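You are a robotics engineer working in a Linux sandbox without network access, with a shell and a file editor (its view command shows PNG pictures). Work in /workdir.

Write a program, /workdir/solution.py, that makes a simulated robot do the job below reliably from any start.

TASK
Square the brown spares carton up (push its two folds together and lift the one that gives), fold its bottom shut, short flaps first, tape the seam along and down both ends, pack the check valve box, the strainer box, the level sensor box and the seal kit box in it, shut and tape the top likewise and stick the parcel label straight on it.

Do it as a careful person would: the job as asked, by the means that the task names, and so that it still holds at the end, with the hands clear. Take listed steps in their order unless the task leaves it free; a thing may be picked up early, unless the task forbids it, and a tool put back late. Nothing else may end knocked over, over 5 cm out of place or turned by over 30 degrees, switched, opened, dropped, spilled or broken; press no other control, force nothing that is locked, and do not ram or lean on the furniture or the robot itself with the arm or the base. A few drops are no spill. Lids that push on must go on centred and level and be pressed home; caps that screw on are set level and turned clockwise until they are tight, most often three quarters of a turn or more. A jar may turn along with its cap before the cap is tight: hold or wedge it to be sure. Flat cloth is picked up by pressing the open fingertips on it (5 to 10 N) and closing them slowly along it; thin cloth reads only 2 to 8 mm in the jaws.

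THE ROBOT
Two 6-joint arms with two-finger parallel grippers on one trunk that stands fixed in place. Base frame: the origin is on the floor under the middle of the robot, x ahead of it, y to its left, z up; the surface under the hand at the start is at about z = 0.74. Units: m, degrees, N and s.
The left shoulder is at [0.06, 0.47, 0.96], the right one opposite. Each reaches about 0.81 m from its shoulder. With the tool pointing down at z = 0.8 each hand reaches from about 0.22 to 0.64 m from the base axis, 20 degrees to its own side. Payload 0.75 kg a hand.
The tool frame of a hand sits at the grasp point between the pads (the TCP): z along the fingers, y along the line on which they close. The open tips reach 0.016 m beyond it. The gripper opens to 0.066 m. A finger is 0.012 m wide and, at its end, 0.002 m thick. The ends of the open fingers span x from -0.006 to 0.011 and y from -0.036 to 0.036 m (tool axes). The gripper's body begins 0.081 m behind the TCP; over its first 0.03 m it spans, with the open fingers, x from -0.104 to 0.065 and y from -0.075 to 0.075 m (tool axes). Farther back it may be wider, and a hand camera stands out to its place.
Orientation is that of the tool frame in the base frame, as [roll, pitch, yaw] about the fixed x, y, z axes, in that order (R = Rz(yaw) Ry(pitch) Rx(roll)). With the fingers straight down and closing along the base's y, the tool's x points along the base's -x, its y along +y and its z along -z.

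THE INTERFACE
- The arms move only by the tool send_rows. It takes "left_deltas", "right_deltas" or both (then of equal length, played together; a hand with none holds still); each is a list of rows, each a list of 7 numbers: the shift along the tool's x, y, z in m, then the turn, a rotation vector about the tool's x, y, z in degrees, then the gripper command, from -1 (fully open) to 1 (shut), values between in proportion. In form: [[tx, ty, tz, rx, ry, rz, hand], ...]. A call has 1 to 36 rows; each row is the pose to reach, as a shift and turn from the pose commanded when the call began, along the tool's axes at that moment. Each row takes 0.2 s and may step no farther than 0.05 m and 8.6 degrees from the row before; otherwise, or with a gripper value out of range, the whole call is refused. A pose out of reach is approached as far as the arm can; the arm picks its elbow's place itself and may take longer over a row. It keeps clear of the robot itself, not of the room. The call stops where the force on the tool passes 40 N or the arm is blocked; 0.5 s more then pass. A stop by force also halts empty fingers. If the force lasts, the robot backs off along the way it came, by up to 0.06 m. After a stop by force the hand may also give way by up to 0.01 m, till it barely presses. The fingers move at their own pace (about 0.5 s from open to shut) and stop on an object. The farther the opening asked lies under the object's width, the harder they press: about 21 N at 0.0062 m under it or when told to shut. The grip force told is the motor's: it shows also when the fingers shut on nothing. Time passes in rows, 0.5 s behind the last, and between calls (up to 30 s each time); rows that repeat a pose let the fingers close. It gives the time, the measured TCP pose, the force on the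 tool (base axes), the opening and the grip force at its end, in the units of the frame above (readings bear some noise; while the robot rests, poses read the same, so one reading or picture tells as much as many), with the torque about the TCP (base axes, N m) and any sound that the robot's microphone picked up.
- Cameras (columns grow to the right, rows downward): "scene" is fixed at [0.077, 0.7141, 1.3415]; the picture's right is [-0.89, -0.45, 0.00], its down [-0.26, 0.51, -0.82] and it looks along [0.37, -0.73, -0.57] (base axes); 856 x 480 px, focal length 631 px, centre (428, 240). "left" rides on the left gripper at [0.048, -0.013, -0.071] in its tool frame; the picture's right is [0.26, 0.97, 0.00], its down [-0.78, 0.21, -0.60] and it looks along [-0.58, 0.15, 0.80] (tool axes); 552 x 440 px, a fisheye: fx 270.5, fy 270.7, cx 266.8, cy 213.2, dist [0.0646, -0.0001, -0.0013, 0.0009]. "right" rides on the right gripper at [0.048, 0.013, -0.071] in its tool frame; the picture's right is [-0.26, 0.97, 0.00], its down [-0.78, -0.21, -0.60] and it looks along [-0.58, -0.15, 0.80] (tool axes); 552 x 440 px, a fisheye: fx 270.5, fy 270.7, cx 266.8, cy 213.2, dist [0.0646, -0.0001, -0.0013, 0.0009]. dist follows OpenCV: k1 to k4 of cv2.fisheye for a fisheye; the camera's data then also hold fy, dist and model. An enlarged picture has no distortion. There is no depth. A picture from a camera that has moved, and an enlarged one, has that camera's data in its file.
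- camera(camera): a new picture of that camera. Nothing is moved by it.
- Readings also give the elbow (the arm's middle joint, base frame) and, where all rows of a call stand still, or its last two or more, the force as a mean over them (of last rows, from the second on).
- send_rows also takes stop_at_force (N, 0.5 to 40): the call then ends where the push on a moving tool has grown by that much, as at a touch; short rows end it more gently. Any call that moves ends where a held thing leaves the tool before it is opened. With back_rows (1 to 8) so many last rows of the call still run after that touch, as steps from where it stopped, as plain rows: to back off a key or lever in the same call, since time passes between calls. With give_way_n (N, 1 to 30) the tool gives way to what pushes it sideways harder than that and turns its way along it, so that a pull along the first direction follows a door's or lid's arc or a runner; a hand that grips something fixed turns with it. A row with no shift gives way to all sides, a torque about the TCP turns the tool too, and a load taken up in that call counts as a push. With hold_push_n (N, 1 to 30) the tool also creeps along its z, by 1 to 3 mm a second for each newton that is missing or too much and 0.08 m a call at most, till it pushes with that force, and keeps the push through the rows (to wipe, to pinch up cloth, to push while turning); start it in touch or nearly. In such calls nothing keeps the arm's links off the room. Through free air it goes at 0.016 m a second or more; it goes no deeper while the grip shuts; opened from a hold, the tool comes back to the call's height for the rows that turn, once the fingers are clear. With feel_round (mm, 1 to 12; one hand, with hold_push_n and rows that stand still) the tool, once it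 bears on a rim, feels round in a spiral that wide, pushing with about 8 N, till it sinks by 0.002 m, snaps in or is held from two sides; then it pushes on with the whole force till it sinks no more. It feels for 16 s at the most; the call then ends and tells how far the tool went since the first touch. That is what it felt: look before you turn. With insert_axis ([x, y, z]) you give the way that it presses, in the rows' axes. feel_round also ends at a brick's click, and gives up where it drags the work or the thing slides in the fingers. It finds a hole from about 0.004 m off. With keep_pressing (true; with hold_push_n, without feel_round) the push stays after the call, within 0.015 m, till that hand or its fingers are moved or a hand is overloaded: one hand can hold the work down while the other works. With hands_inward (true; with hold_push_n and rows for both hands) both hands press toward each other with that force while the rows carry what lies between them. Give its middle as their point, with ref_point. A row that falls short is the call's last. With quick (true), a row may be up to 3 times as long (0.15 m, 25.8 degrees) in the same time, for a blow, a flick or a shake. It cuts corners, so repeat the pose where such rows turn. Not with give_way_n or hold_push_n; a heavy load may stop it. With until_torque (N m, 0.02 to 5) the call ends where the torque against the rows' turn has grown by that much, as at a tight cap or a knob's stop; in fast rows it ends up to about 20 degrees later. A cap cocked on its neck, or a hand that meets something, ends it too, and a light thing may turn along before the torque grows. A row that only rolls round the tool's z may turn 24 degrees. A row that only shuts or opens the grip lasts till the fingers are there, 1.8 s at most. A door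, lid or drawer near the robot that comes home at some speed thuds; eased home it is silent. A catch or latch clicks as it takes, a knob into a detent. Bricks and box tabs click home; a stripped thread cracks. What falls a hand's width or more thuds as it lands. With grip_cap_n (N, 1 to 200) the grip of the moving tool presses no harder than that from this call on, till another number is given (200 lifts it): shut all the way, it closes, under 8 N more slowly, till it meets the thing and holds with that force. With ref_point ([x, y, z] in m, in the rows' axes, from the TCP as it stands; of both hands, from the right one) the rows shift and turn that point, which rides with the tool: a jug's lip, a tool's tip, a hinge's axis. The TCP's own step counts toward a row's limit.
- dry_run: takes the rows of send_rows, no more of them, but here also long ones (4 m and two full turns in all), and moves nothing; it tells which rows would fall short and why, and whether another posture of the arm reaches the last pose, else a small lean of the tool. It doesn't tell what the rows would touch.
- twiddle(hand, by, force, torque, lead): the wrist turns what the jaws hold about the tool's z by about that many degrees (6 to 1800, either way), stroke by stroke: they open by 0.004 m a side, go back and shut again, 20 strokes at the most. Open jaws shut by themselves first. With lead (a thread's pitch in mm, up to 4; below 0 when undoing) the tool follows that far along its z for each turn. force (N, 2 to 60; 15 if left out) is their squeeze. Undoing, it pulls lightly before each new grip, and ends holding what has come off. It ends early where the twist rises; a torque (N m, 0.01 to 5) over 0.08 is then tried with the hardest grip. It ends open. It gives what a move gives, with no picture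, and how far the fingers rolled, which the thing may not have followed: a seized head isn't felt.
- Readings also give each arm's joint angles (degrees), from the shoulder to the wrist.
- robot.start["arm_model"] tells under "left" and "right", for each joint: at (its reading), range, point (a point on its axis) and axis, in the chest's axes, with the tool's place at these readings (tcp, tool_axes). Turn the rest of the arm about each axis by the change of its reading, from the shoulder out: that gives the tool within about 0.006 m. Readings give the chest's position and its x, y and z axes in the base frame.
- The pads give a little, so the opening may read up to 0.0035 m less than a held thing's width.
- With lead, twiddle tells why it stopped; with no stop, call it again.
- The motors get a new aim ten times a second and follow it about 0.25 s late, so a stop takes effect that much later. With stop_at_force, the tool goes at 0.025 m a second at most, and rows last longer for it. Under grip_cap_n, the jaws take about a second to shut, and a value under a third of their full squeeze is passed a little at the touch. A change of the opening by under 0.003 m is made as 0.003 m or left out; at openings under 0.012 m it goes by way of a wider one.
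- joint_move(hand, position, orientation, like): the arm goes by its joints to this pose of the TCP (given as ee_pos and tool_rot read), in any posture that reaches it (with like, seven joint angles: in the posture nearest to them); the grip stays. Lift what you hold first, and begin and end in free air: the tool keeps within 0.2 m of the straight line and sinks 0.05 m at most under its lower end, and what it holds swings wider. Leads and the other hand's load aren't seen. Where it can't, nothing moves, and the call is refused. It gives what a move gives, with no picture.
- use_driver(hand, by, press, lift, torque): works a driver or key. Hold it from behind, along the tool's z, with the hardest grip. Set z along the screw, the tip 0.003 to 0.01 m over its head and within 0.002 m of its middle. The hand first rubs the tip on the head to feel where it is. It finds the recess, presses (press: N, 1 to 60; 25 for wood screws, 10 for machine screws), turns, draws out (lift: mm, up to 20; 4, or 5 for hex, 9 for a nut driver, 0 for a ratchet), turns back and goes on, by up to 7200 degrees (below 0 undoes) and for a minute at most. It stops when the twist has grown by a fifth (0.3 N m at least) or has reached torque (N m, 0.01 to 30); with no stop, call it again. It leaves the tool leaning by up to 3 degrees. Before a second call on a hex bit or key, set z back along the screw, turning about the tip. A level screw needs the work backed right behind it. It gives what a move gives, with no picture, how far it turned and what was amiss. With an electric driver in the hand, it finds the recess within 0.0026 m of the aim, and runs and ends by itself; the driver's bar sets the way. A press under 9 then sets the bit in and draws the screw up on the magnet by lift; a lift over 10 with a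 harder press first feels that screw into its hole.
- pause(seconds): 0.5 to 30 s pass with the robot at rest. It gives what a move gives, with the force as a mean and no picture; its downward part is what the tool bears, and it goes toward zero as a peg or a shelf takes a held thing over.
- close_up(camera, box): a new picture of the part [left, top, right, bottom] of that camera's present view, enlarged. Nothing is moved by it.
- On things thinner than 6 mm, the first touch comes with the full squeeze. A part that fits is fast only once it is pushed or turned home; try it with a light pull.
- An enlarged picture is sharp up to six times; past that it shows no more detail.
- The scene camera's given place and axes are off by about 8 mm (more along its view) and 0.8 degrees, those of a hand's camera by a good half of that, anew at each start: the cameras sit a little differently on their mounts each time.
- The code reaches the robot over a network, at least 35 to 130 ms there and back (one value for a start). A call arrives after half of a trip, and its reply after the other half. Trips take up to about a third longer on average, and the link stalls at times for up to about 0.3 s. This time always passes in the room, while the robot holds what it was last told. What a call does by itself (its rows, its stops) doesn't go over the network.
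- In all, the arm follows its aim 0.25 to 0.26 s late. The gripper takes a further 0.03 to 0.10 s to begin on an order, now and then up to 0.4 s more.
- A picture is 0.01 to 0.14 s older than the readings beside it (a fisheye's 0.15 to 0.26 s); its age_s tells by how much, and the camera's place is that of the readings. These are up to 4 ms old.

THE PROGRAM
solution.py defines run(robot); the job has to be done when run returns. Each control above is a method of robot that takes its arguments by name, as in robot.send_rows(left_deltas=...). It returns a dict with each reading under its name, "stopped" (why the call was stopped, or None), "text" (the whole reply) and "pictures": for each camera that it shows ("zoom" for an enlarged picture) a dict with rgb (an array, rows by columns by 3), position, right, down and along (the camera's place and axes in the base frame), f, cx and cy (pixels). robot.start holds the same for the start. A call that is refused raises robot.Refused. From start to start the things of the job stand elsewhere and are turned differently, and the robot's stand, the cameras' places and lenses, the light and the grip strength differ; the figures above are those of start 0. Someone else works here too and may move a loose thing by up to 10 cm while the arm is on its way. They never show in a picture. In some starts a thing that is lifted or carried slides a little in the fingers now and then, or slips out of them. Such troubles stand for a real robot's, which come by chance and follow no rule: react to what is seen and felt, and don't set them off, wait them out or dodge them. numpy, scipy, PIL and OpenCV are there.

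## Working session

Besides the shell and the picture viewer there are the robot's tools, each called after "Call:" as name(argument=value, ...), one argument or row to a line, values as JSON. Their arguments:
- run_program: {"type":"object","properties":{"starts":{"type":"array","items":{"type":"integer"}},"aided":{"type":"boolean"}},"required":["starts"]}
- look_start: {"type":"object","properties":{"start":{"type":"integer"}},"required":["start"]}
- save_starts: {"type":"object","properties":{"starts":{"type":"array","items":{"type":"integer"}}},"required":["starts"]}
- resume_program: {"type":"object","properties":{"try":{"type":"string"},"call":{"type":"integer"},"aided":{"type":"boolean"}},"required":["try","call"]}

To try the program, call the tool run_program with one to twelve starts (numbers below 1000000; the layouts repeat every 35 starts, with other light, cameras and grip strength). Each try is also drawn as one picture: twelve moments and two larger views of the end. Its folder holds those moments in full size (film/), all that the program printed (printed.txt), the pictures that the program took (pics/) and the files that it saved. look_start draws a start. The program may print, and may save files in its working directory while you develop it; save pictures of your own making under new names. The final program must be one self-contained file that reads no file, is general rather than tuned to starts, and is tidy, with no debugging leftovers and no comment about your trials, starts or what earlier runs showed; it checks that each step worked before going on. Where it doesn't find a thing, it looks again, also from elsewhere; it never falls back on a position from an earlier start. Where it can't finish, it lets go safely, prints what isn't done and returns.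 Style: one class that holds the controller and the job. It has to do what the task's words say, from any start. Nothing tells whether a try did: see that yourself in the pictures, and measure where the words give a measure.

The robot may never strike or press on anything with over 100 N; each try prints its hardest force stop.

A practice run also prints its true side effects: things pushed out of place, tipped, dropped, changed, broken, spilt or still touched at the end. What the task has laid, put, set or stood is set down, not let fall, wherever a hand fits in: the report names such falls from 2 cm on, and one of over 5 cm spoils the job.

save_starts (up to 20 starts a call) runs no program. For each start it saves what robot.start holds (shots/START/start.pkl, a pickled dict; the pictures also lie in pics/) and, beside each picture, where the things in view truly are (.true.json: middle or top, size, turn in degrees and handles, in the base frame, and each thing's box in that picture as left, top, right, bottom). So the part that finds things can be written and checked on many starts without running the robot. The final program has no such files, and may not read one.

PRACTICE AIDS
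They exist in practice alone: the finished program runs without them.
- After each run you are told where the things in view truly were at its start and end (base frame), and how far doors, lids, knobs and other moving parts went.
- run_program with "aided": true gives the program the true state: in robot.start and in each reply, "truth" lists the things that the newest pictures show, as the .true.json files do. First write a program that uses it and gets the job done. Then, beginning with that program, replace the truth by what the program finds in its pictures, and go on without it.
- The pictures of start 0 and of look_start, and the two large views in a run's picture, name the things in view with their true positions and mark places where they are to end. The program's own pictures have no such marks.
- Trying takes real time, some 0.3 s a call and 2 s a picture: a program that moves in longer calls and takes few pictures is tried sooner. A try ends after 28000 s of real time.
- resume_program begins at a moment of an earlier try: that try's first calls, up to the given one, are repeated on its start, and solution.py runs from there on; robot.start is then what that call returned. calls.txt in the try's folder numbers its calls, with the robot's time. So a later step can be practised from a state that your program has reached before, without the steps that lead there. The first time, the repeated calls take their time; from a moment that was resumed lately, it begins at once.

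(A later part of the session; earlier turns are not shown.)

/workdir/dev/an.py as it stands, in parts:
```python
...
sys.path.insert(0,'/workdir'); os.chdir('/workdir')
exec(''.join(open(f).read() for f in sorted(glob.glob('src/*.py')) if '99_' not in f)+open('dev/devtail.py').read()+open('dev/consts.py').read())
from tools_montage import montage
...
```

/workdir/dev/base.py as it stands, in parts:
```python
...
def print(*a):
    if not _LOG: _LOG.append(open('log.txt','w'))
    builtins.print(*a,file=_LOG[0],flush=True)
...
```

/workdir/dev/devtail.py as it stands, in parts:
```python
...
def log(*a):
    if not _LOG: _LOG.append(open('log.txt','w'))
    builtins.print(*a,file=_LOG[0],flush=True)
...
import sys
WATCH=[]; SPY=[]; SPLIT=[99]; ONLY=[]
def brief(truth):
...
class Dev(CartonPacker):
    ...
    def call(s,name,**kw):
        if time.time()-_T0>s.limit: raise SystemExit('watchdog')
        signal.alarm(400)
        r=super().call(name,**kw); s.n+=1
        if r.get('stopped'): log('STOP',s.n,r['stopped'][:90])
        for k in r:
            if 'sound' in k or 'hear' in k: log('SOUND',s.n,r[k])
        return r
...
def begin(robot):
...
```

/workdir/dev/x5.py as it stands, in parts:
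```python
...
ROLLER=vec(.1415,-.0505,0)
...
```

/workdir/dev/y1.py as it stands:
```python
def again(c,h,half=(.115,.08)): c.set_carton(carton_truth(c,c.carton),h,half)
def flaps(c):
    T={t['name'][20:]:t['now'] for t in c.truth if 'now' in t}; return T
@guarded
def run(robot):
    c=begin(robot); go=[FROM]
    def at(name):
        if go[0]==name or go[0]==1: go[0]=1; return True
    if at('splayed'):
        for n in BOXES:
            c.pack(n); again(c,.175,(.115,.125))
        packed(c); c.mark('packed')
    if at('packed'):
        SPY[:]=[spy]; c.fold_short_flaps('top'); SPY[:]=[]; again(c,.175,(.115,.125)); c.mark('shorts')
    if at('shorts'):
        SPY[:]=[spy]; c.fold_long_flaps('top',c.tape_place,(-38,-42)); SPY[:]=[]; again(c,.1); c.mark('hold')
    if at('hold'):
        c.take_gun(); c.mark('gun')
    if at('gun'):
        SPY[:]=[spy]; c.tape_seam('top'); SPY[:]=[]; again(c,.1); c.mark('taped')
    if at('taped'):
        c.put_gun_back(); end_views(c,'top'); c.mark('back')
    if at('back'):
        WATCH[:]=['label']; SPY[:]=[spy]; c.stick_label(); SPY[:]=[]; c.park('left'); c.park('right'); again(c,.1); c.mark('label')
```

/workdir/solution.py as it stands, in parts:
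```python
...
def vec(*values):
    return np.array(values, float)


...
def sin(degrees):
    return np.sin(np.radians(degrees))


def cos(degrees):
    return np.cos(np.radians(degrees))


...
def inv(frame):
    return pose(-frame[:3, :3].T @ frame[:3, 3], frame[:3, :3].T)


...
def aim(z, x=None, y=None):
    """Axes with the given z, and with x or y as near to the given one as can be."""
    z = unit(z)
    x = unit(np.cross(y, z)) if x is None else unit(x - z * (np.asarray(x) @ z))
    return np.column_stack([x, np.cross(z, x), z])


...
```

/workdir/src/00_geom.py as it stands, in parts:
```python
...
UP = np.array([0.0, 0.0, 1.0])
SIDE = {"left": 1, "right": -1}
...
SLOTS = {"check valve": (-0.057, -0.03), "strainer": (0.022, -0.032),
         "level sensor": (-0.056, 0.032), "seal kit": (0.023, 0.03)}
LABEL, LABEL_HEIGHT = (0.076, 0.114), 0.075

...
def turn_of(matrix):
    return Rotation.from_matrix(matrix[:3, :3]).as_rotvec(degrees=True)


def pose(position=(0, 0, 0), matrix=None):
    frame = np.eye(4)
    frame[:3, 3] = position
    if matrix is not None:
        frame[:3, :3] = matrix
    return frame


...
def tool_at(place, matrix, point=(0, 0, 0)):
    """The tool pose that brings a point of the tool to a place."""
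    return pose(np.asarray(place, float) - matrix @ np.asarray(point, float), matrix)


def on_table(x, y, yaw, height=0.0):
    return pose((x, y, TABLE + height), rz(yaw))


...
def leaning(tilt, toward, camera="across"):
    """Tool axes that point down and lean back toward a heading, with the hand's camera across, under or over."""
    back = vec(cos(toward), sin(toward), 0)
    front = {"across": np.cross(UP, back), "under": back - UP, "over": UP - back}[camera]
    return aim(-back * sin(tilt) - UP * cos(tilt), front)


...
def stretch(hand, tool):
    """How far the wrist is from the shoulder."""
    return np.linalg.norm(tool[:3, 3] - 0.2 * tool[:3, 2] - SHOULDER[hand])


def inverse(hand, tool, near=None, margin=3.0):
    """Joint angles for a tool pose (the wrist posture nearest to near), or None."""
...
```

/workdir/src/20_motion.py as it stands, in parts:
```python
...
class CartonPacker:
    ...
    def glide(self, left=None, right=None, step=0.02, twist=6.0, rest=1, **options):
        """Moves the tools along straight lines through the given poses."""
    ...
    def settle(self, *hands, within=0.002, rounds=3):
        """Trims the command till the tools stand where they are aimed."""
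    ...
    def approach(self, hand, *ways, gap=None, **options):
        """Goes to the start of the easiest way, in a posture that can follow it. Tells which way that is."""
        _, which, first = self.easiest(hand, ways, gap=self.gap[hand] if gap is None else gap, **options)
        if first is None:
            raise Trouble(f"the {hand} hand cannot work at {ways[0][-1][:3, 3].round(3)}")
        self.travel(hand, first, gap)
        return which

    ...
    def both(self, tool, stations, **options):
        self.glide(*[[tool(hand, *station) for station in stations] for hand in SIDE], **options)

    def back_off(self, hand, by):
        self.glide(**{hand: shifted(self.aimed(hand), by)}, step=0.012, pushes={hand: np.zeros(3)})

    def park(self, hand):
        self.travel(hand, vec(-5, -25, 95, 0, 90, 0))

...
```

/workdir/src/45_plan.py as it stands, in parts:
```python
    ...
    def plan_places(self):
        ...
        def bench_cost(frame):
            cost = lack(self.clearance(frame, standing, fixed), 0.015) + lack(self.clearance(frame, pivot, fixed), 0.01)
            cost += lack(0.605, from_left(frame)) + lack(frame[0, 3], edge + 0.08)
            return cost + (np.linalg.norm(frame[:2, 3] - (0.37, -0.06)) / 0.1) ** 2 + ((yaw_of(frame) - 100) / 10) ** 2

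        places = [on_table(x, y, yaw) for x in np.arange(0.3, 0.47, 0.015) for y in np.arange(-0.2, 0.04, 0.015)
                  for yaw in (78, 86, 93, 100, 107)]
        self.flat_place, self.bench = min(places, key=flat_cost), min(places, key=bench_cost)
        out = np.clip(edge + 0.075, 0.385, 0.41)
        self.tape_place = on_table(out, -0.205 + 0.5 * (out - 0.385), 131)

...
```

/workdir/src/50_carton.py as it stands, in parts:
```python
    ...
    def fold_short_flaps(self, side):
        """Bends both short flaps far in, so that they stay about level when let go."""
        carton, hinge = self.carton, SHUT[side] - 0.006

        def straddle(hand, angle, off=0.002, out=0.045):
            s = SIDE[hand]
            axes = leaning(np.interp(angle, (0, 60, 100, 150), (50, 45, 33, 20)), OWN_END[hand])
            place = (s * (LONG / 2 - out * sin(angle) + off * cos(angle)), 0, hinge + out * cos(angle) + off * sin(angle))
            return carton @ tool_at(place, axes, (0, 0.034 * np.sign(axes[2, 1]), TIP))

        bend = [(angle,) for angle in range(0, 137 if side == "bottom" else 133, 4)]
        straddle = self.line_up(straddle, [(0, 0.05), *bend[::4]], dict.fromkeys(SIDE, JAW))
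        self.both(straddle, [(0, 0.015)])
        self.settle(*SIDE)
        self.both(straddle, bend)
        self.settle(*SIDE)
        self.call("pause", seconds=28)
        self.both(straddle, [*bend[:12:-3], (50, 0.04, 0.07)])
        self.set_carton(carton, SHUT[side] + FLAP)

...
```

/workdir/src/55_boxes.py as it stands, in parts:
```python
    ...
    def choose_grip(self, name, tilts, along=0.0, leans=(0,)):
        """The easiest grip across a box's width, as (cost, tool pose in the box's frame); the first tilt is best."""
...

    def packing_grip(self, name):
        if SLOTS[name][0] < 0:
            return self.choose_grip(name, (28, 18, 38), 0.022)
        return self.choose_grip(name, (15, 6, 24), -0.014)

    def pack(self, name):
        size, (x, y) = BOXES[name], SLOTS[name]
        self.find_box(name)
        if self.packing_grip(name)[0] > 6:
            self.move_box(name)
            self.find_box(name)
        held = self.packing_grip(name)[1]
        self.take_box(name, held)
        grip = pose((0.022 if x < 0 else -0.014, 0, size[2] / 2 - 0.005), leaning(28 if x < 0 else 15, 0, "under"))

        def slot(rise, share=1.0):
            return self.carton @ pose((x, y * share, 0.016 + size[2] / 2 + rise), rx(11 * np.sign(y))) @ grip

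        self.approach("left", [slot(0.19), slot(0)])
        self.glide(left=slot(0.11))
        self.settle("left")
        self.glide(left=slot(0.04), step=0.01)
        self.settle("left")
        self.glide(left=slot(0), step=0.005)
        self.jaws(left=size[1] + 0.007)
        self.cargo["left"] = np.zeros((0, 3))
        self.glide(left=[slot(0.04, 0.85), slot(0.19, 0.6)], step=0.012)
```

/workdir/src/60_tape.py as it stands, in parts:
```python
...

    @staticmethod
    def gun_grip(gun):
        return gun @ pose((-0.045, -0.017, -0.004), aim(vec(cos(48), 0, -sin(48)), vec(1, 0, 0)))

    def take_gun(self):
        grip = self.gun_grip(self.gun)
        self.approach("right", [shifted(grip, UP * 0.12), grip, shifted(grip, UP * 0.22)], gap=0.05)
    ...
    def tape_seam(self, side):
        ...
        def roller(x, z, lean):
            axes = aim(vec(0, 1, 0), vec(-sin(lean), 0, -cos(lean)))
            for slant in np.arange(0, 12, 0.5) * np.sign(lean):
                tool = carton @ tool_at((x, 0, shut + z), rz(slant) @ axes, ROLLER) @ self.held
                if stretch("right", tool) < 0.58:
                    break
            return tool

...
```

```bash
cd /workdir && python3 - <<'E'
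p='src/00_geom.py'; s=open(p).read()
a=s.index('SLOTS = '); b=s.index('LABEL, LABEL_HEIGHT')
s=s[:a]+'''SLOTS = {"check valve": (0.016, -0.029), "strainer": (0.022, 0.031),
         "level sensor": (-0.055, 0.032), "seal kit": (-0.06, -0.03)}
'''+s[b:]
open(p,'w').write(s)
p='src/55_boxes.py'; s=open(p).read()
s=s.replace('''        if SLOTS[name][0] < 0:
            return self.choose_grip(name, (28, 18, 38), 0.022)
        return self.choose_grip(name, (15, 6, 24), -0.014)
''','''        tilt, along = self.packing_style(name)
        return self.choose_grip(name, (tilt, tilt - 9, tilt + 9), along)
''')
s=s.replace('''    def packing_grip(self''','''    @staticmethod
    def packing_style(name):
        """The hand's tilt and its place along the box, so that it fits between the short flaps."""
        return (31, 0.012) if SLOTS[name][0] < 0 else (15, -0.014)

    def packing_grip(self''')
s=s.replace('''        grip = pose((0.022 if x < 0 else -0.014, 0, size[2] / 2 - 0.005), leaning(28 if x < 0 else 15, 0, "under"))
''','''        tilt, along = self.packing_style(name)
        grip = pose((along, 0, size[2] / 2 - 0.005), leaning(tilt, 0, "under"))
''')
open(p,'w').write(s)
p='src/50_carton.py'; s=open(p).read()
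s=s.replace('range(0, 137 if side == "bottom" else 133, 4)','range(0, 141, 4)')
s=s.replace('''        self.both(straddle, bend)
        self.settle(*SIDE)
''','''        self.both(straddle, bend[:18])
        self.both(straddle, bend[18:], pushes={hand: -2 * UP + 1.5 * s * carton[:3, 0] for hand, s in SIDE.items()})
        self.settle(*SIDE)
''')
s=s.replace('''        self.both(straddle, [*bend[:12:-3], (50, 0.04, 0.07)])''','''        self.both(straddle, [*bend[:12:-3], (50, 0.04, 0.07)], pushes=dict.fromkeys(SIDE, np.zeros(3)))''')
open(p,'w').write(s)
p='src/60_tape.py'; s=open(p).read()
s=s.replace('''                if stretch("right", tool) < 0.58:''','''                if stretch("right", tool) < 0.58 and inverse("right", tool, None, -360)[1] < 66:''')
open(p,'w').write(s)
p='src/45_plan.py'; s=open(p).read()
s=s.replace('''        out = np.clip(edge + 0.075, 0.385, 0.41)
        self.tape_place = on_table(out, -0.205 + 0.5 * (out - 0.385), 131)''','''        out = np.clip(edge + 0.11, 0.365, 0.41)
        self.tape_place = on_table(out, -0.23, np.interp(out, (0.365, 0.41), (136, 133)))''')
open(p,'w').write(s)
p='dev/y1.py'; s=open(p).read()
s=s.replace("    if at('splayed'):\n","    if at('splayed'):\n        c.tape_place=on_table(.365,-.23,136)\n")
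s=s.replace("SPY[:]=[spy]; c.fold_short_flaps('top')","SPY[:]=[spy]; PAUSE[:]=[1]; c.fold_short_flaps('top'); PAUSE[:]=[]")
open(p,'w').write(s)
p='dev/devtail.py'; s=open(p).read()
s=s.replace("WATCH=[];","PAUSE=[]; WATCH=[];").replace("        if r.get('stopped'): log","        if name=='pause' and PAUSE and not MOCK: spy(s,'pause')\n        if r.get('stopped'): log")
open(p,'w').write(s)
E
cat > lg3 <<'E'
#!/bin/bash
cut -c1-170 runs/$1/log.txt | sed -E 's/C=.*tilt [0-9]+//; s/ +/ /g' | grep -v "^ \[[0-9]*\] [bk] " | awk '/^ \[/{ $1="";$2=""; f=$0; next} {print $0, f; f=""}' | sed -E "s/ +/ /g; s/ ${2:-[lrbf]bf}=-?[0-9]+//g; s/ [rb]w=[0-9]+//g"
E
chmod +x lg3; ./mk dev/y1.py 045_start14 splayed && time timeout 200 python3 dev/mock.py 14
```

```text
resume call 207
14 ok t=430
real	0m2.592s
user	0m2.590s
sys	0m0.111s
```

Call:
resume_program(
  try="045_start14",
  call=207,
  aided=true,
)

```text
start 14: the program ran to its end; ended at 932 s after 232 calls; force stops 0; side effects: pk carton left is still touched; picture: runs/047_start14/film.png
truly, at the start (base frame, m): brown spares carton middle [0.417, -0.181, 0.742], turned -88.0 degrees; check valve box middle [0.47, 0.027, 0.757], turned -165.0 degrees; brown spares carton inside top [0.375, -0.183, 0.818], turned -88.0 degrees; strainer box middle [0.405, 0.126, 0.76], turned 55.0 degrees; level sensor box middle [0.302, 0.059, 0.755], turned 96.0 degrees; seal kit box middle [0.488, 0.253, 0.754], turned 151.0 degrees; parcel label middle [0.577, 0.062, 0.815], turned -93.0 degrees; brown spares carton left bottom flap middle [0.333, -0.149, 0.748], turned to 0.0 degrees (shut 90.0, open 0.0); brown spares carton left wall middle [0.415, -0.146, 0.748], turned to 2.0 degrees (shut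 90.0, open 0.0); brown spares carton front bottom flap middle [0.33, -0.185, 0.742], turned to 0.0 degrees (shut 90.0, open 0.0); brown spares carton left top flap middle [0.498, -0.143, 0.748], turned to 0.0 degrees (shut 90.0, open 0.0); brown spares carton front top flap middle [0.503, -0.178, 0.742], turned to 0.0 degrees (shut 90.0, open 0.0); brown spares carton back bottom flap middle [0.336, -0.334, 0.751], turned to 0.0 degrees (shut 90.0, open 0.0); brown spares carton back wall middle [0.422, -0.331, 0.751], turned to 178.0 degrees (shut 90.0, open 0.0); brown spares carton back top flap middle [0.508, -0.328, 0.751], turned to 0.0 degrees (shut 90.0, open 0.0); label feeder middle [0.603, 0.061, 0.777], turned -93.0 degrees
truly, at the end (base frame, m): brown spares carton middle [0.353, -0.104, 0.79], turned -36.0 degrees; brown spares carton inside top [0.308, -0.166, 0.748], turned -36.0 degrees; parcel label middle [0.315, -0.145, 0.841], turned -127.0 degrees
truly, parts that move: brown spares carton left bottom flap turns from 90 (shut) to 0 (open) degrees: 0 at the start, 0 to 89.8 on the way, 89.7 at the end; brown spares carton left wall turns from 90 (shut) to 0 (open) degrees: 2 at the start, 2 to 89.6 on the way, 89.3 at the end; brown spares carton front bottom flap turns from 90 (shut) to 0 (open) degrees: 0 at the start, 0 to 90.1 on the way, 89.9 at the end; brown spares carton left top flap turns from 90 (shut) to 0 (open) degrees: 0 at the start, -0.3 to 137.8 on the way, 89.9 at the end; brown spares carton front top flap turns from 90 (shut) to 0 (open) degrees: 0 at the start, -45.3 to 90.3 on the way, 90.2 at the end; brown spares carton back bottom flap turns from 90 (shut) to 0 (open) degrees: 0 at the start, 0 to 90 on the way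, 89.9 at the end; brown spares carton back wall turns from 90 (shut) to 0 (open) degrees: 178 at the start, 90.4 to 178 on the way, 90.7 at the end; brown spares carton back top flap turns from 90 (shut) to 0 (open) degrees: 0 at the start, -44 to 90.3 on the way, 89.9 at the end
```

```bash
cd /workdir; ./lg3 047_start14
```

```text
carton [ 0.347 -0.048 0.79 ] 104.0 off [0. 0.] 0.0 
carton [ 0.347 -0.048 0.79 ] 104.0 off [0. 0.] 0.0 
carton [ 0.347 -0.047 0.79 ] 104.0 off [1. 0.] 0.0 
carton [ 0.347 -0.047 0.79 ] 104.0 off [0. 0.] 0.0 
 check valve box [ 8. -27. 23.] 1.0 3 btf=-41 ftf=-45 ltf=-0 lw=88 rtf=0
 strainer box [15. 35. 26.] 0.0 4 
 level sensor box [-57. 36. 22.] 0.0 0 
 seal kit box [-65. -28. 21.] -1.0 0 
== mark packed call 291 t 619.1 wall 115 
fold_s12 le[0 1 0] re[ 0 1 -2] C[0.42, -0.025, 0.79] y-76.0 t90 btf=-41 ftf=-45 ltf=-0 lw=88 rtf=0
fold_s14 le[ 2 -1 1] re[-5 -1 2] C[0.421, -0.025, 0.79] y-76.0 t90 btf=-41 ftf=-45 ltf=64 lw=88 rtf=62
fold_s15 le[ 0 -1 0] re[ 0 -1 2] C[0.42, -0.025, 0.79] y-76.0 t90 ltf=137 lw=88 rtf=134
pause le[-1 -1 -1] re[ 0 -2 -1] C[0.42, -0.025, 0.79] y-76.0 t90 ltf=138 lw=88 rtf=138
fold_s18 le[-1 0 0] re[ 1 0 -5] C[0.42, -0.025, 0.79] y-76.0 t90 btf=-41 ftf=-45 ltf=83 lw=88 rtf=83
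carton [ 0.347 -0.047 0.79 ] 104.0 off [0. 0.] 0.0 
== mark shorts call 305 t 671.5 wall 158 
fold_l16 le[2 0 8] re[ 0 4 -6] C[0.42, -0.025, 0.79] y-76.0 t90 btf=-41 ftf=-45 ltf=83 lw=88 rtf=83
fold_l19 le[-1 2 4] re[-5 -8 4] C[0.421, -0.031, 0.79] y-76.0 t90 btf=71 ftf=71 ltf=89 lw=90 rtf=89
fold_l20 le[-1 5 2] re[-1 -4 3] C[0.417, -0.178, 0.791] y-45.0 t91 btf=72 ftf=70 ltf=88 lw=90 rtf=89
fold_l25 le[3 2 0] re[-4 1 0] C[0.417, -0.181, 0.791] y-47.0 t90 btf=44 ftf=72 ltf=89 lw=89 rtf=88
fold_l27 le[-2 -9 -3] re[-1 2 0] C[0.414, -0.18, 0.79] y-47.0 t90 btf=42 ftf=72 ltf=89 lw=89 rtf=88
fold_l29 le[0 1 5] re[-1 2 0] C[0.414, -0.18, 0.79] y-47.0 t90 btf=42 ftf=72 ltf=89 lw=89 rtf=88
fold_l31 le[1 3 0] re[-1 2 0] C[0.413, -0.179, 0.79] y-47.0 t90 btf=72 ftf=72 ltf=89 lw=89 rtf=89
fold_l34 le[0 0 0] re[ 6 3 -5] C[0.414, -0.179, 0.79] y-47.0 t90 btf=73 ftf=71 ltf=89 lw=89 rtf=89
fold_l35 le[ 1 -3 0] re[ 6 3 -4] C[0.414, -0.179, 0.79] y-47.0 t90 btf=90 ftf=90 ltf=90 lw=89 rtf=90
carton [ 0.358 -0.232 0.79 ] 133.0 off [3. 7.] -3.0 
== mark hold call 340 t 740.3 wall 218 
== mark gun call 346 t 756.7 wall 233 
held [-0.047 -0.01 -0.008] [ 1.3 -0.7 -0.6] btf=90 ftf=90 ltf=90 lw=89
tape_s25 le[ 1 -2 1] re[-2 3 6] roller [-151 2 55] lean -55 side -0 yaw 0 btf=90 ftf=90 ltf=90 lw=89
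SOUND 357 rip 
tape_s27 le[ 1 -2 1] re[ 0 2 -3] roller [-125 1 42] lean -54 side 0 yaw -0 btf=90 ftf=90 ltf=90 lw=89
SOUND 359 rip 
SOUND 360 rip, snap, rip 
tape_s29 le[ 1 -2 1] re[ 6 -3 -4] roller [-126 -2 77] lean -49 side -0 yaw -1 btf=90 ftf=90 ltf=90 lw=89
tape_s30 le[ 1 -2 1] re[ 7 -4 -8] roller [-117 -3 113] lean -23 side 2 yaw 2 btf=90 ftf=90 ltf=90 lw=89
SOUND 364 rip 
tape_s31 le[ 1 -2 1] re[ 7 -1 -4] roller [-89 0 112] lean -15 side 1 yaw 1 btf=90 ftf=90 ltf=90 lw=89
SOUND 366 rip, rip 
tape_s32 le[ 1 -2 1] re[ 5 1 -3] roller [ -2 -2 110] lean -12 side 1 yaw 2 btf=90 ftf=90 ltf=90 lw=89
tape_s33 le[ 2 -3 -9] re[ 5 1 -3] roller [ 0 -2 112] lean -12 side 1 yaw 2 btf=90 ftf=90 ltf=90 lw=89
tape_s34 le[ 2 -2 -4] re[ 5 1 -2] roller [ -1 -1 111] lean -12 side 1 yaw 1 btf=90 ftf=90 ltf=90 lw=89 rtf=90
tape_s35 le[ 0 -1 1] re[ 5 1 -2] roller [ 0 -2 111] lean -12 side 1 yaw 3 btf=90 ftf=90 ltf=90 lw=89 rtf=90
SOUND 374 rip, rip, rip, rip 
SOUND 375 rip, rip 
tape_s36 le[ 0 -2 0] re[ 5 5 -11] roller [123 3 105] lean 37 side 0 yaw 2 btf=90 ftf=90 ltf=90 lw=89 rtf=90
tape_s37 le[ 0 -3 0] re[0 2 6] roller [136 0 96] lean 81 side -3 yaw 1 btf=90 ftf=90 ltf=90 lw=89 rtf=90
tape_s38 le[ 0 -3 0] re[2 1 8] roller [128 -5 92] lean 80 side -5 yaw 1 btf=90 ftf=90 ltf=90 lw=89 rtf=90
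tape_s39 le[ 0 -3 0] re[ 2 1 49] roller [128 -2 90] lean 79 side -5 yaw 2 btf=90 ftf=90 ltf=90 lw=89 rtf=90
SOUND 384 rip, snap 
tape_s40 le[-1 -3 1] re[-3 0 39] roller [133 -4 64] lean 28 side -1 yaw 3 btf=90 ftf=90 ltf=90 lw=89 rtf=90
tape_s41 le[-1 -3 1] re[-2 3 35] roller [177 0 83] lean 19 side 0 yaw 2 btf=90 ftf=90 ltf=90 lw=89 rtf=90
tape_s42 le[-1 -3 1] re[-1 1 36] roller [-70 1 238] lean -14 side 1 yaw 2 btf=90 ftf=90 ltf=90 lw=89 rtf=90
tape_s43 le[ 1 -3 -5] re[-2 1 37] roller [-74 2 237] lean -13 side 0 yaw -0 btf=90 ftf=90 ltf=90 lw=89 rtf=90
carton [ 0.358 -0.232 0.79 ] 133.0 off [-0. -0.] 0.0 
== mark taped call 392 t 841.3 wall 327 
== mark back call 405 t 873.6 wall 355 btf=90 ftf=90 ltf=90 lw=89 rtf=90
stick_10 le[ 0 -1 1] re[-1 -2 41] C[0.414, -0.179, 0.79] y-47.0 t90 label=[0.577, 0.062, 0.815] y-93.0 t0 feeder=[0.603, 0.061, 0.777] y-93.0 t0 btf=90 ftf=9
stick_12 le[0 0 1] re[-1 -2 40] C[0.414, -0.179, 0.79] y-47.0 t90 label=[0.577, 0.062, 0.815] y-93.0 t0 feeder=[0.603, 0.061, 0.777] y-93.0 t0 btf=90 ftf=9
stick_15 le[ 0 0 -3] re[-2 -2 40] C[0.414, -0.179, 0.79] y-47.0 t90 label=[0.548, 0.064, 0.88] y-93.0 t35 feeder=[0.603, 0.061, 0.777] y-93.0 t0 btf=90 ftf=9
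stick_19 le[ 1 2 13] re[-1 -2 40] C[0.414, -0.179, 0.79] y-47.0 t90 label=[0.366, -0.211, 0.88] y-137.0 t33 btf=90 ftf=90 ltf=90 lw=89 rtf=90
stick_20 le[ 2 2 14] re[-1 -2 39] C[0.414, -0.179, 0.79] y-47.0 t90 label=[0.367, -0.213, 0.863] y-138.0 t26 btf=90 ftf=90 ltf=90 lw=89 rtf=90
stick_21 le[ 3 2 12] re[-1 -2 39] C[0.414, -0.179, 0.79] y-47.0 t90 label=[0.369, -0.215, 0.851] y-138.0 t12 btf=90 ftf=90 ltf=90 lw=89 rtf=90
stick_28 le[ 3 2 11] re[-1 -2 43] C[0.414, -0.179, 0.79] y-47.0 t90 label=[0.369, -0.215, 0.851] y-138.0 t12 btf=90 ftf=90 ltf=90 lw=89 rtf=90
stick_29 le[ 3 2 11] re[ 0 0 39] C[0.414, -0.179, 0.79] y-47.0 t90 label=[0.369, -0.215, 0.851] y-138.0 t12 btf=90 ftf=90 ltf=90 lw=89 rtf=90
stick_31 le[ 3 -1 6] re[ 1 1 37] C[0.353, -0.104, 0.79] y-36.0 t90 label=[0.315, -0.145, 0.841] y-127.0 t2 btf=90 ftf=90 ltf=90 lw=89 rtf=90
stick_32 le[4 0 6] re[-1 0 35] C[0.353, -0.104, 0.79] y-36.0 t90 label=[0.315, -0.145, 0.841] y-127.0 t2 btf=90 ftf=90 ltf=90 lw=89 rtf=90
stick_33 le[ 4 -1 7] re[-1 -1 39] C[0.353, -0.104, 0.79] y-36.0 t90 label=[0.315, -0.145, 0.841] y-127.0 t2 btf=90 ftf=90 ltf=90 lw=89 rtf=90
carton [ 0.31 -0.163 0.79 ] 144.0 off [ 84. -11.] 11.0 
== mark label call 439 t 931.4 wall 410 
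```

```bash
cd /workdir && ls runs/047_start14/*.jpg | sed 's/.*\///' | tr '\n' ' '; ./mt 047_start14 4 0.4 356 358 361 363 381 383 385 402 405 411 416 421 423 425 431 436 2>&1 | tail -3
```

```text
s0208_b.jpg s0227_k.jpg s0228_b.jpg s0251_k.jpg s0252_b.jpg s0271_k.jpg s0272_b.jpg s0289_k.jpg s0291_in.jpg s0295_fold_s12.jpg s0297_fold_s14.jpg s0299_fold_s15.jpg s0302_pause.jpg s0304_fold_s18.jpg s0305_k.jpg s0312_fold_l16.jpg s0317_fold_l19.jpg s0319_fold_l20.jpg s0325_fold_l25.jpg s0328_fold_l27.jpg s0331_fold_l29.jpg s0334_fold_l31.jpg s0337_fold_l34.jpg s0339_fold_l35.jpg s0340_k.jpg s0351_hang.jpg s0353_tape_s25.jpg s0358_tape_s27.jpg s0361_tape_s29.jpg s0363_tape_s30.jpg s0365_tape_s31.jpg s0367_tape_s32.jpg s0369_tape_s33.jpg s0371_tape_s34.jpg s0373_tape_s35.jpg s0376_tape_s36.jpg s0379_tape_s37.jpg s0381_tape_s38.jpg s0383_tape_s39.jpg s0385_tape_s40.jpg s0387_tape_s41.jpg s0389_tape_s42.jpg s0391_tape_s43.jpg s0392_k.jpg s0402_wall.jpg s0405_wall.jpg s0408_stick_10.jpg s0410_stick_12.jpg s0413_stick_15.jpg s0419_stick_19.jpg s0421_stick_20.jpg s0423_stick_21.jpg s0426_stick_28.jpg s0428_stick_29.jpg s0431_stick_31.jpg s0433_stick_32.jpg s0435_stick_33.jpg s0439_k.jpg ls: cannot access 'runs/047_start14/s0416_*.jpg': No such file or directory
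ls: cannot access 'runs/047_start14/s0425_*.jpg': No such file or directory
ls: cannot access 'runs/047_start14/s0436_*.jpg': No such file or directory
```

```bash
cd /workdir && ./mt 047_start14 4 0.45 353 358 361 381 383 402 405 410 413 419 423 428 431 439
```

```text
(no output)
```

View /workdir/tmp/m.png

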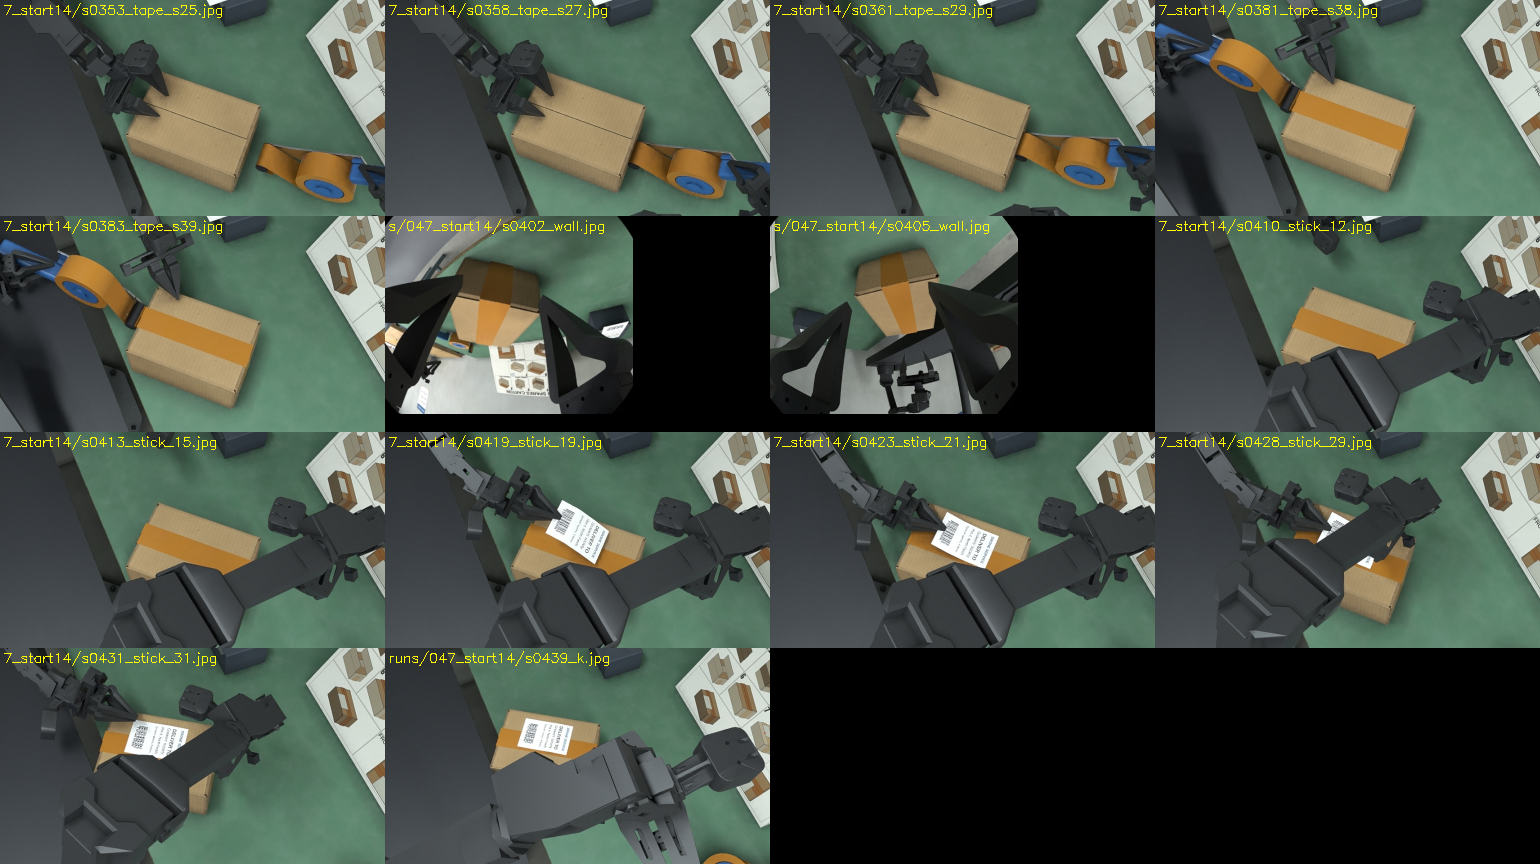

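```bash
cd /workdir && python3 - <<'E'
import cv2,numpy as np
a=cv2.imread('runs/047_start14/s0402_wall.jpg')[60:320,130:390]; b=cv2.imread('runs/047_start14/s0405_wall.jpg')[50:310,150:410]
m=np.hstack([a,b]); m=cv2.resize(m,None,fx=2.2,fy=2.2,interpolation=cv2.INTER_CUBIC); m=(255*(m/255.)**.6).astype(np.uint8); cv2.imwrite('tmp/m.png',m)
E
ls runs/047_start14 | grep -v "^s0"; grep -n "short\|itself\|clear" runs/047_start14/calls.txt | head; sed -n '378,386p' runs/047_start14/calls.txt
```

```text
calls.txt
film
film.png
log.txt
pics
printed.txt
solution.py
state_back.pkl
state_gun.pkl
state_hold.pkl
state_label.pkl
state_packed.pkl
state_shorts.pkl
state_taped.pkl
378 821.1 s send_rows
379 821.2 s close_up
380 823.4 s send_rows
381 823.5 s close_up
382 824.4 s send_rows
383 824.4 s close_up
384 831.9 s send_rows
385 831.9 s close_up
386 833.7 s send_rows
```

View /workdir/tmp/m.png

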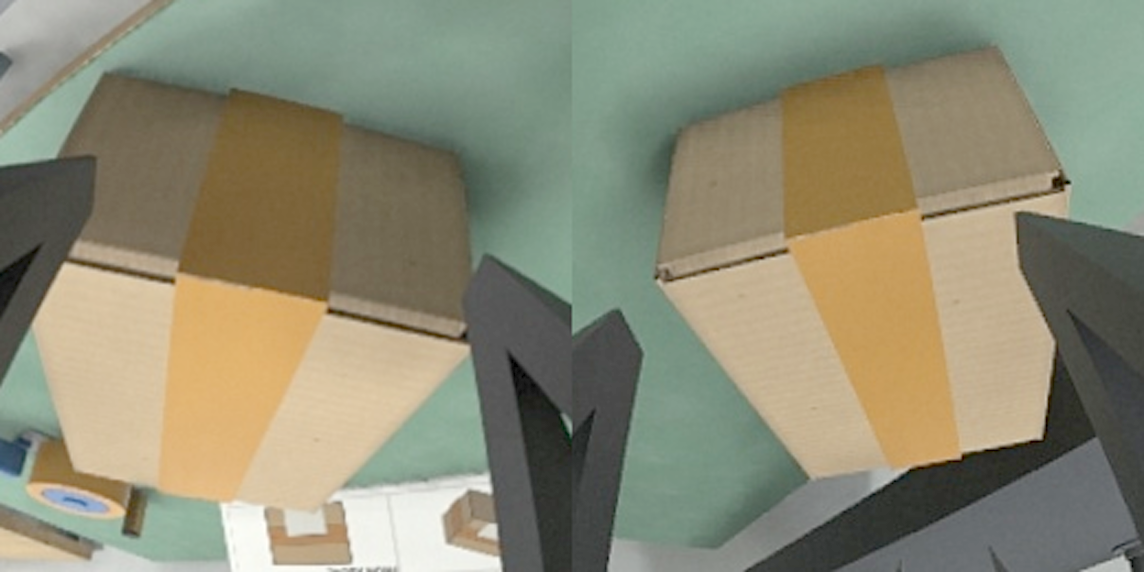

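```bash
cd /workdir && ./lg2 041_start14 130 | head -40; cat > dev/t1.py <<'E'
@guarded
def run(robot):
    c=begin(robot); K=c.carton; r=ROLLER_RADIUS
    builtins.print({k:v for k,v in robot.start.items() if k not in('pictures','truth','arm_model')},file=open('start.txt','w'))
    def roller(K,x,z,lean):
        axes = aim(vec(0, 1, 0), vec(-sin(lean), 0, -cos(lean)))
        return K @ tool_at((x, 0, .1 + z), axes, ROLLER) @ c.held
    c.back_off('left',UP*.1); c.park('left')
    c.approach('right',[roller(K,.16,.08,60),roller(K,.16,.08,82),roller(K,.14,-.05,82)])
    c.glide(right=roller(K,.16,.08,82))
    for x,y,yaw in((.358,-.232,133),(.385,-.23,133),(.41,-.23,133),(.385,-.205,131),(.385,-.25,125),(.41,-.25,125)):
      for L in (82,74):
        rows=[]
        for z in np.arange(.02,-.07,-.01):
            m=inv(c.command['right'])@roller(on_table(x,y,yaw),.125,z,L); rows.append([*map(float,m[:3,3]),*map(float,turn_of(m)),1])
        t=robot.dry_run(right_deltas=rows)['text']; log(x,y,yaw,L,roller(on_table(x,y,yaw),.125,0,L)[:3,3].round(3),t[:500])
E
./mk dev/t1.py 047_start14 gun
```

```text
held [-0.046 -0.009 -0.01 ] [ 2. 0.2 -0.1]
SOUND 105 rip, rip
SOUND 107 rip
SOUND 108 rip, rip, rip
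SOUND 112 rip, rip, rip, rip, rip
tape_s36 le[-1 -4 1] re[ 6 3 -9] roller [120 1 184] lean 37 side -1 yaw 3
tape_s37 le[-1 -5 1] re[-1 1 0] roller [136 0 168] lean 81 side -4 yaw -3
SOUND 118 rip
tape_s38 le[-1 -5 0] re[ 0 -2 0] roller [126 -3 162] lean 79 side -5 yaw -1
SOUND 120 rip
tape_s39 le[-1 -5 0] re[-3 -2 3] roller [126 0 120] lean 78 side -5 yaw 0
tape_s40 le[-1 -4 0] re[2 1 5] roller [137 -6 109] lean 27 side -2 yaw 4
tape_s41 le[-1 -4 1] re[-2 -1 -7] roller [175 -3 120] lean 19 side 0 yaw 5
SOUND 126 snap
tape_s42 le[-1 -4 1] re[ 2 1 -1] roller [-76 1 274] lean -12 side 1 yaw 2
tape_s43 le[ 0 -6 -5] re[ 2 1 -1] roller [-75 0 275] lean -12 side 1 yaw 2
== mark taped call 129 t 287.6 wall 86
carton [ 0.408 -0.183 0.864] 128.0 off [-4. -0.] 1.0
== mark back call 141 t 319.3 wall 109
turn_o26 le[0 0 0] re[ 1 -1 2] C[0.345, -0.228, 0.864] y-52.0 t90
turn_o28 le[0 0 1] re[ 1 1 -4] C[0.345, -0.228, 0.864] y-52.0 t90
turn_o29 le[ 5 4 -8] re[-17 3 -2] C[0.349, -0.232, 0.864] y-51.0 t90
turn_o30 le[ 5 2 -11] re[-17 5 -7] C[0.349, -0.232, 0.865] y-52.0 t90
turn_o30 le[ 3 6 -8] re[-16 4 0] C[0.348, -0.234, 0.864] y-48.0 t90
turn_o30 le[ 2 6 -8] re[-16 4 -1] C[0.347, -0.231, 0.864] y-45.0 t90
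turn_o30 le[ 4 5 -8] re[-15 2 1] C[0.344, -0.218, 0.864] y-49.0 t90
turn_o30 le[ 3 4 -7] re[-17 1 4] C[0.338, -0.21, 0.864] y-52.0 t90
turn_o30 le[ 3 2 -8] re[-17 0 8] C[0.331, -0.201, 0.864] y-55.0 t90
turn_o30 le[ 2 -3 -7] re[-18 -1 7] C[0.327, -0.182, 0.866] y-63.0 t90
turn_o30 le[ 2 -7 -7] re[-17 1 3] C[0.321, -0.166, 0.868] y-70.0 t90
turn_o30 le[ 2 -9 -5] re[-17 1 -2] C[0.314, -0.153, 0.869] y-74.0 t90
turn_o30 le[ 2 -11 -8] re[-16 2 -5] C[0.306, -0.14, 0.868] y-80.0 t90
turn_o30 le[ 2 -12 -7] re[-15 3 -7] C[0.304, -0.129, 0.868] y-82.0 t90
turn_o30 le[ 3 -13 -11] re[-15 3 -4] C[0.303, -0.118, 0.866] y-84.0 t90
turn_o30 le[ 2 -12 -10] re[-17 1 3] C[0.3, -0.111, 0.876] y-85.0 t95
STOP 177 stopped in row 6 (right hand): the force on the tool passed its limit at 41 N (the reading
STOP 178 stopped in row 4 (right hand): the force on the tool passed its limit at 41 N (the reading
FAILED <run_path>.Trouble: stopped in row 4 (right hand): the force on the tool passed its limit at 41 N (the readings are from af

resume call 346
```

Call:
resume_program(
  try="047_start14",
  call=346,
  aided=false,
)

```text
start 14: the program ran to its end; ended at 780 s after 17 calls; force stops 0; side effects: pk gun is still touched; picture: runs/048_start14/film.png
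truly, at the start (base frame, m): brown spares carton middle [0.417, -0.181, 0.742], turned -88.0 degrees; check valve box middle [0.47, 0.027, 0.757], turned -165.0 degrees; brown spares carton inside top [0.375, -0.183, 0.818], turned -88.0 degrees; strainer box middle [0.405, 0.126, 0.76], turned 55.0 degrees; level sensor box middle [0.302, 0.059, 0.755], turned 96.0 degrees; seal kit box middle [0.488, 0.253, 0.754], turned 151.0 degrees; parcel label middle [0.577, 0.062, 0.815], turned -93.0 degrees; brown spares carton left bottom flap middle [0.333, -0.149, 0.748], turned to 0.0 degrees (shut 90.0, open 0.0); brown spares carton left wall middle [0.415, -0.146, 0.748], turned to 2.0 degrees (shut 90.0, open 0.0); brown spares carton front bottom flap middle [0.33, -0.185, 0.742], turned to 0.0 degrees (shut 90.0, open 0.0); brown spares carton left top flap middle [0.498, -0.143, 0.748], turned to 0.0 degrees (shut 90.0, open 0.0); brown spares carton front top flap middle [0.503, -0.178, 0.742], turned to 0.0 degrees (shut 90.0, open 0.0); brown spares carton back bottom flap middle [0.336, -0.334, 0.751], turned to 0.0 degrees (shut 90.0, open 0.0); brown spares carton back wall middle [0.422, -0.331, 0.751], turned to 178.0 degrees (shut 90.0, open 0.0); brown spares carton back top flap middle [0.508, -0.328, 0.751], turned to 0.0 degrees (shut 90.0, open 0.0); label feeder middle [0.603, 0.061, 0.777], turned -93.0 degrees
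truly, at the end (base frame, m): brown spares carton middle [0.412, -0.174, 0.79], turned -47.0 degrees; check valve box middle [0.372, -0.206, 0.763], turned 135.0 degrees; seal kit box middle [0.422, -0.256, 0.761], turned 130.0 degrees; parcel label middle [0.577, 0.062, 0.815], turned -93.0 degrees; blue tape gun middle [0.159, -0.021, 0.998], turned -47.0 degrees; brown spares carton left wall middle [0.28, -0.146, 0.79], turned to 89.4 degrees (shut 90.0, open 0.0); brown spares carton left top flap middle [0.306, -0.173, 0.836], turned to 87.6 degrees (shut 90.0, open 0.0); brown spares carton left bottom flap middle [0.306, -0.173, 0.745], turned to 89.7 degrees (shut 90.0, open 0.0); brown spares carton front top flap middle [0.389, -0.195, 0.861], turned to 53.1 degrees (shut 90.0, open 0.0); brown spares carton back top flap middle [0.323, -0.259, 0.861], turned to 53.2 degrees (shut 90.0, open 0.0); brown spares carton back wall middle [0.3, -0.28, 0.79], turned to 90.6 degrees (shut 90.0, open 0.0); brown spares carton front bottom flap middle [0.384, -0.2, 0.742], turned to 90.0 degrees (shut 90.0, open 0.0); brown spares carton back bottom flap middle [0.328, -0.254, 0.742], turned to 90.0 degrees (shut 90.0, open 0.0); brown spares carton right top flap middle [0.406, -0.281, 0.836], turned to 87.6 degrees (shut 90.0, open 0.0)
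truly, parts that move: brown spares carton left bottom flap turns from 90 (shut) to 0 (open) degrees: 0 at the start, 0 to 89.8 on the way, 89.7 at the end; brown spares carton left wall turns from 90 (shut) to 0 (open) degrees: 2 at the start, 2 to 89.6 on the way, 89.4 at the end; brown spares carton front bottom flap turns from 90 (shut) to 0 (open) degrees: 0 at the start, 0 to 90.1 on the way, 90 at the end; brown spares carton left top flap turns from 90 (shut) to 0 (open) degrees: 0 at the start, -0.3 to 137.8 on the way, 87.6 at the end; brown spares carton front top flap turns from 90 (shut) to 0 (open) degrees: 0 at the start, -45.3 to 90.3 on the way, 53.1 at the end; brown spares carton back bottom flap turns from 90 (shut) to 0 (open) degrees: 0 at the start, 0 to 90 on the way, 90 at the end; brown spares carton back wall turns from 90 (shut) to 0 (open) degrees: 178 at the start, 90.4 to 178 on the way, 90.6 at the end; brown spares carton back top flap turns from 90 (shut) to 0 (open) degrees: 0 at the start, -44 to 90.3 on the way, 53.2 at the end
```

```bash
cd /workdir && cut -c1-420 runs/048_start14/log.txt | head -40
```

```text
0.358 -0.232 133 82 [ 0.155 -0.003  0.904] right hand would fall short: row 4, 5, 6, 7, 8, 9 (row 4: the arm would meet the robot's body; short by 0.011 m and 0.0 degrees; no clear posture reaches the last pose from here)
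0.358 -0.232 133 74 [ 0.162 -0.01   0.929] right hand would fall short: row 7, 8, 9 (row 7: the arm would meet the robot's body; short by 0.006 m and 0.0 degrees; no clear posture reaches the last pose from here; it does with the tool turned by [0.0, 25.0, -17.0] degrees about the base axes)
0.385 -0.23 133 82 [ 0.182 -0.001  0.904] right hand would fall short: row 4, 5, 6, 7, 8, 9 (row 4: the arm would meet the robot's body; short by 0.011 m and 0.0 degrees; no clear posture reaches the last pose from here)
0.385 -0.23 133 74 [ 0.189 -0.008  0.929] right hand would fall short: row 7, 8, 9 (row 7: the arm would meet the robot's body; short by 0.006 m and 0.0 degrees; no clear posture reaches the last pose from here; it does with the tool turned by [0.0, 25.0, -17.0] degrees about the base axes)
0.41 -0.23 133 82 [ 0.207 -0.001  0.904] right hand would fall short: row 4, 5, 6, 7, 8, 9 (row 4: the arm would meet the robot's body; short by 0.011 m and 0.0 degrees; no clear posture reaches the last pose from here)
0.41 -0.23 133 74 [ 0.214 -0.008  0.929] right hand would fall short: row 7, 8, 9 (row 7: the arm would meet the robot's body; short by 0.006 m and 0.0 degrees; no clear posture reaches the last pose from here; it does with the tool turned by [0.0, 25.0, -17.0] degrees about the base axes)
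0.385 -0.205 131 82 [0.19  0.031 0.904] right hand would fall short: row 4, 5, 6, 7, 8, 9 (row 4: the arm would meet the robot's body; short by 0.011 m and 0.0 degrees; no clear posture reaches the last pose from here)
0.385 -0.205 131 74 [0.197 0.023 0.929] right hand would fall short: row 7, 8, 9 (row 7: the arm would meet the robot's body; short by 0.006 m and 0.0 degrees; no clear posture reaches the last pose from here; it does with the tool turned by [7.0, 29.0, 5.0] degrees about the base axes)
0.385 -0.25 125 82 [0.216 0.006 0.904] right hand would fall short: row 4, 5, 6, 7, 8, 9 (row 4: the arm would meet the robot's body; short by 0.011 m and 0.0 degrees; no clear posture reaches the last pose from here)
0.385 -0.25 125 74 [ 0.222 -0.003  0.929] right hand would fall short: row 7, 8, 9 (row 7: the arm would meet the robot's body; short by 0.006 m and 0.0 degrees; no clear posture reaches the last pose from here; it does with the tool turned by [10.0, 28.0, 5.0] degrees about the base axes)
0.41 -0.25 125 82 [0.241 0.006 0.904] right hand would fall short: row 4, 5, 6, 7, 8, 9 (row 4: the arm would meet the robot's body; short by 0.011 m and 0.0 degrees; no clear posture reaches the last pose from here)
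0.41 -0.25 125 74 [ 0.247 -0.003  0.929] right hand would fall short: row 7, 8, 9 (row 7: the arm would meet the robot's body; short by 0.006 m and 0.0 degrees; no clear posture reaches the last pose from here; it does with the tool turned by [10.0, 28.0, 5.0] degrees about the base axes)
```

```bash
cd /workdir; ls runs/041_start14/*wall* runs/040_start14/*wall*; python3 - <<'E'
import cv2,numpy as np,glob
f=sorted(glob.glob('runs/041_start14/*wall*'))
m=np.hstack([cv2.imread(x)[20:320,110:430] for x in f]); m=cv2.resize(m,None,fx=1.7,fy=1.7,interpolation=cv2.INTER_CUBIC); m=(255*(m/255.)**.6).astype(np.uint8); cv2.imwrite('tmp/m.png',m)
E
```

```text
runs/040_start14/s0147_wall.jpg
runs/040_start14/s0150_wall.jpg
runs/041_start14/s0138_wall.jpg
runs/041_start14/s0141_wall.jpg
```

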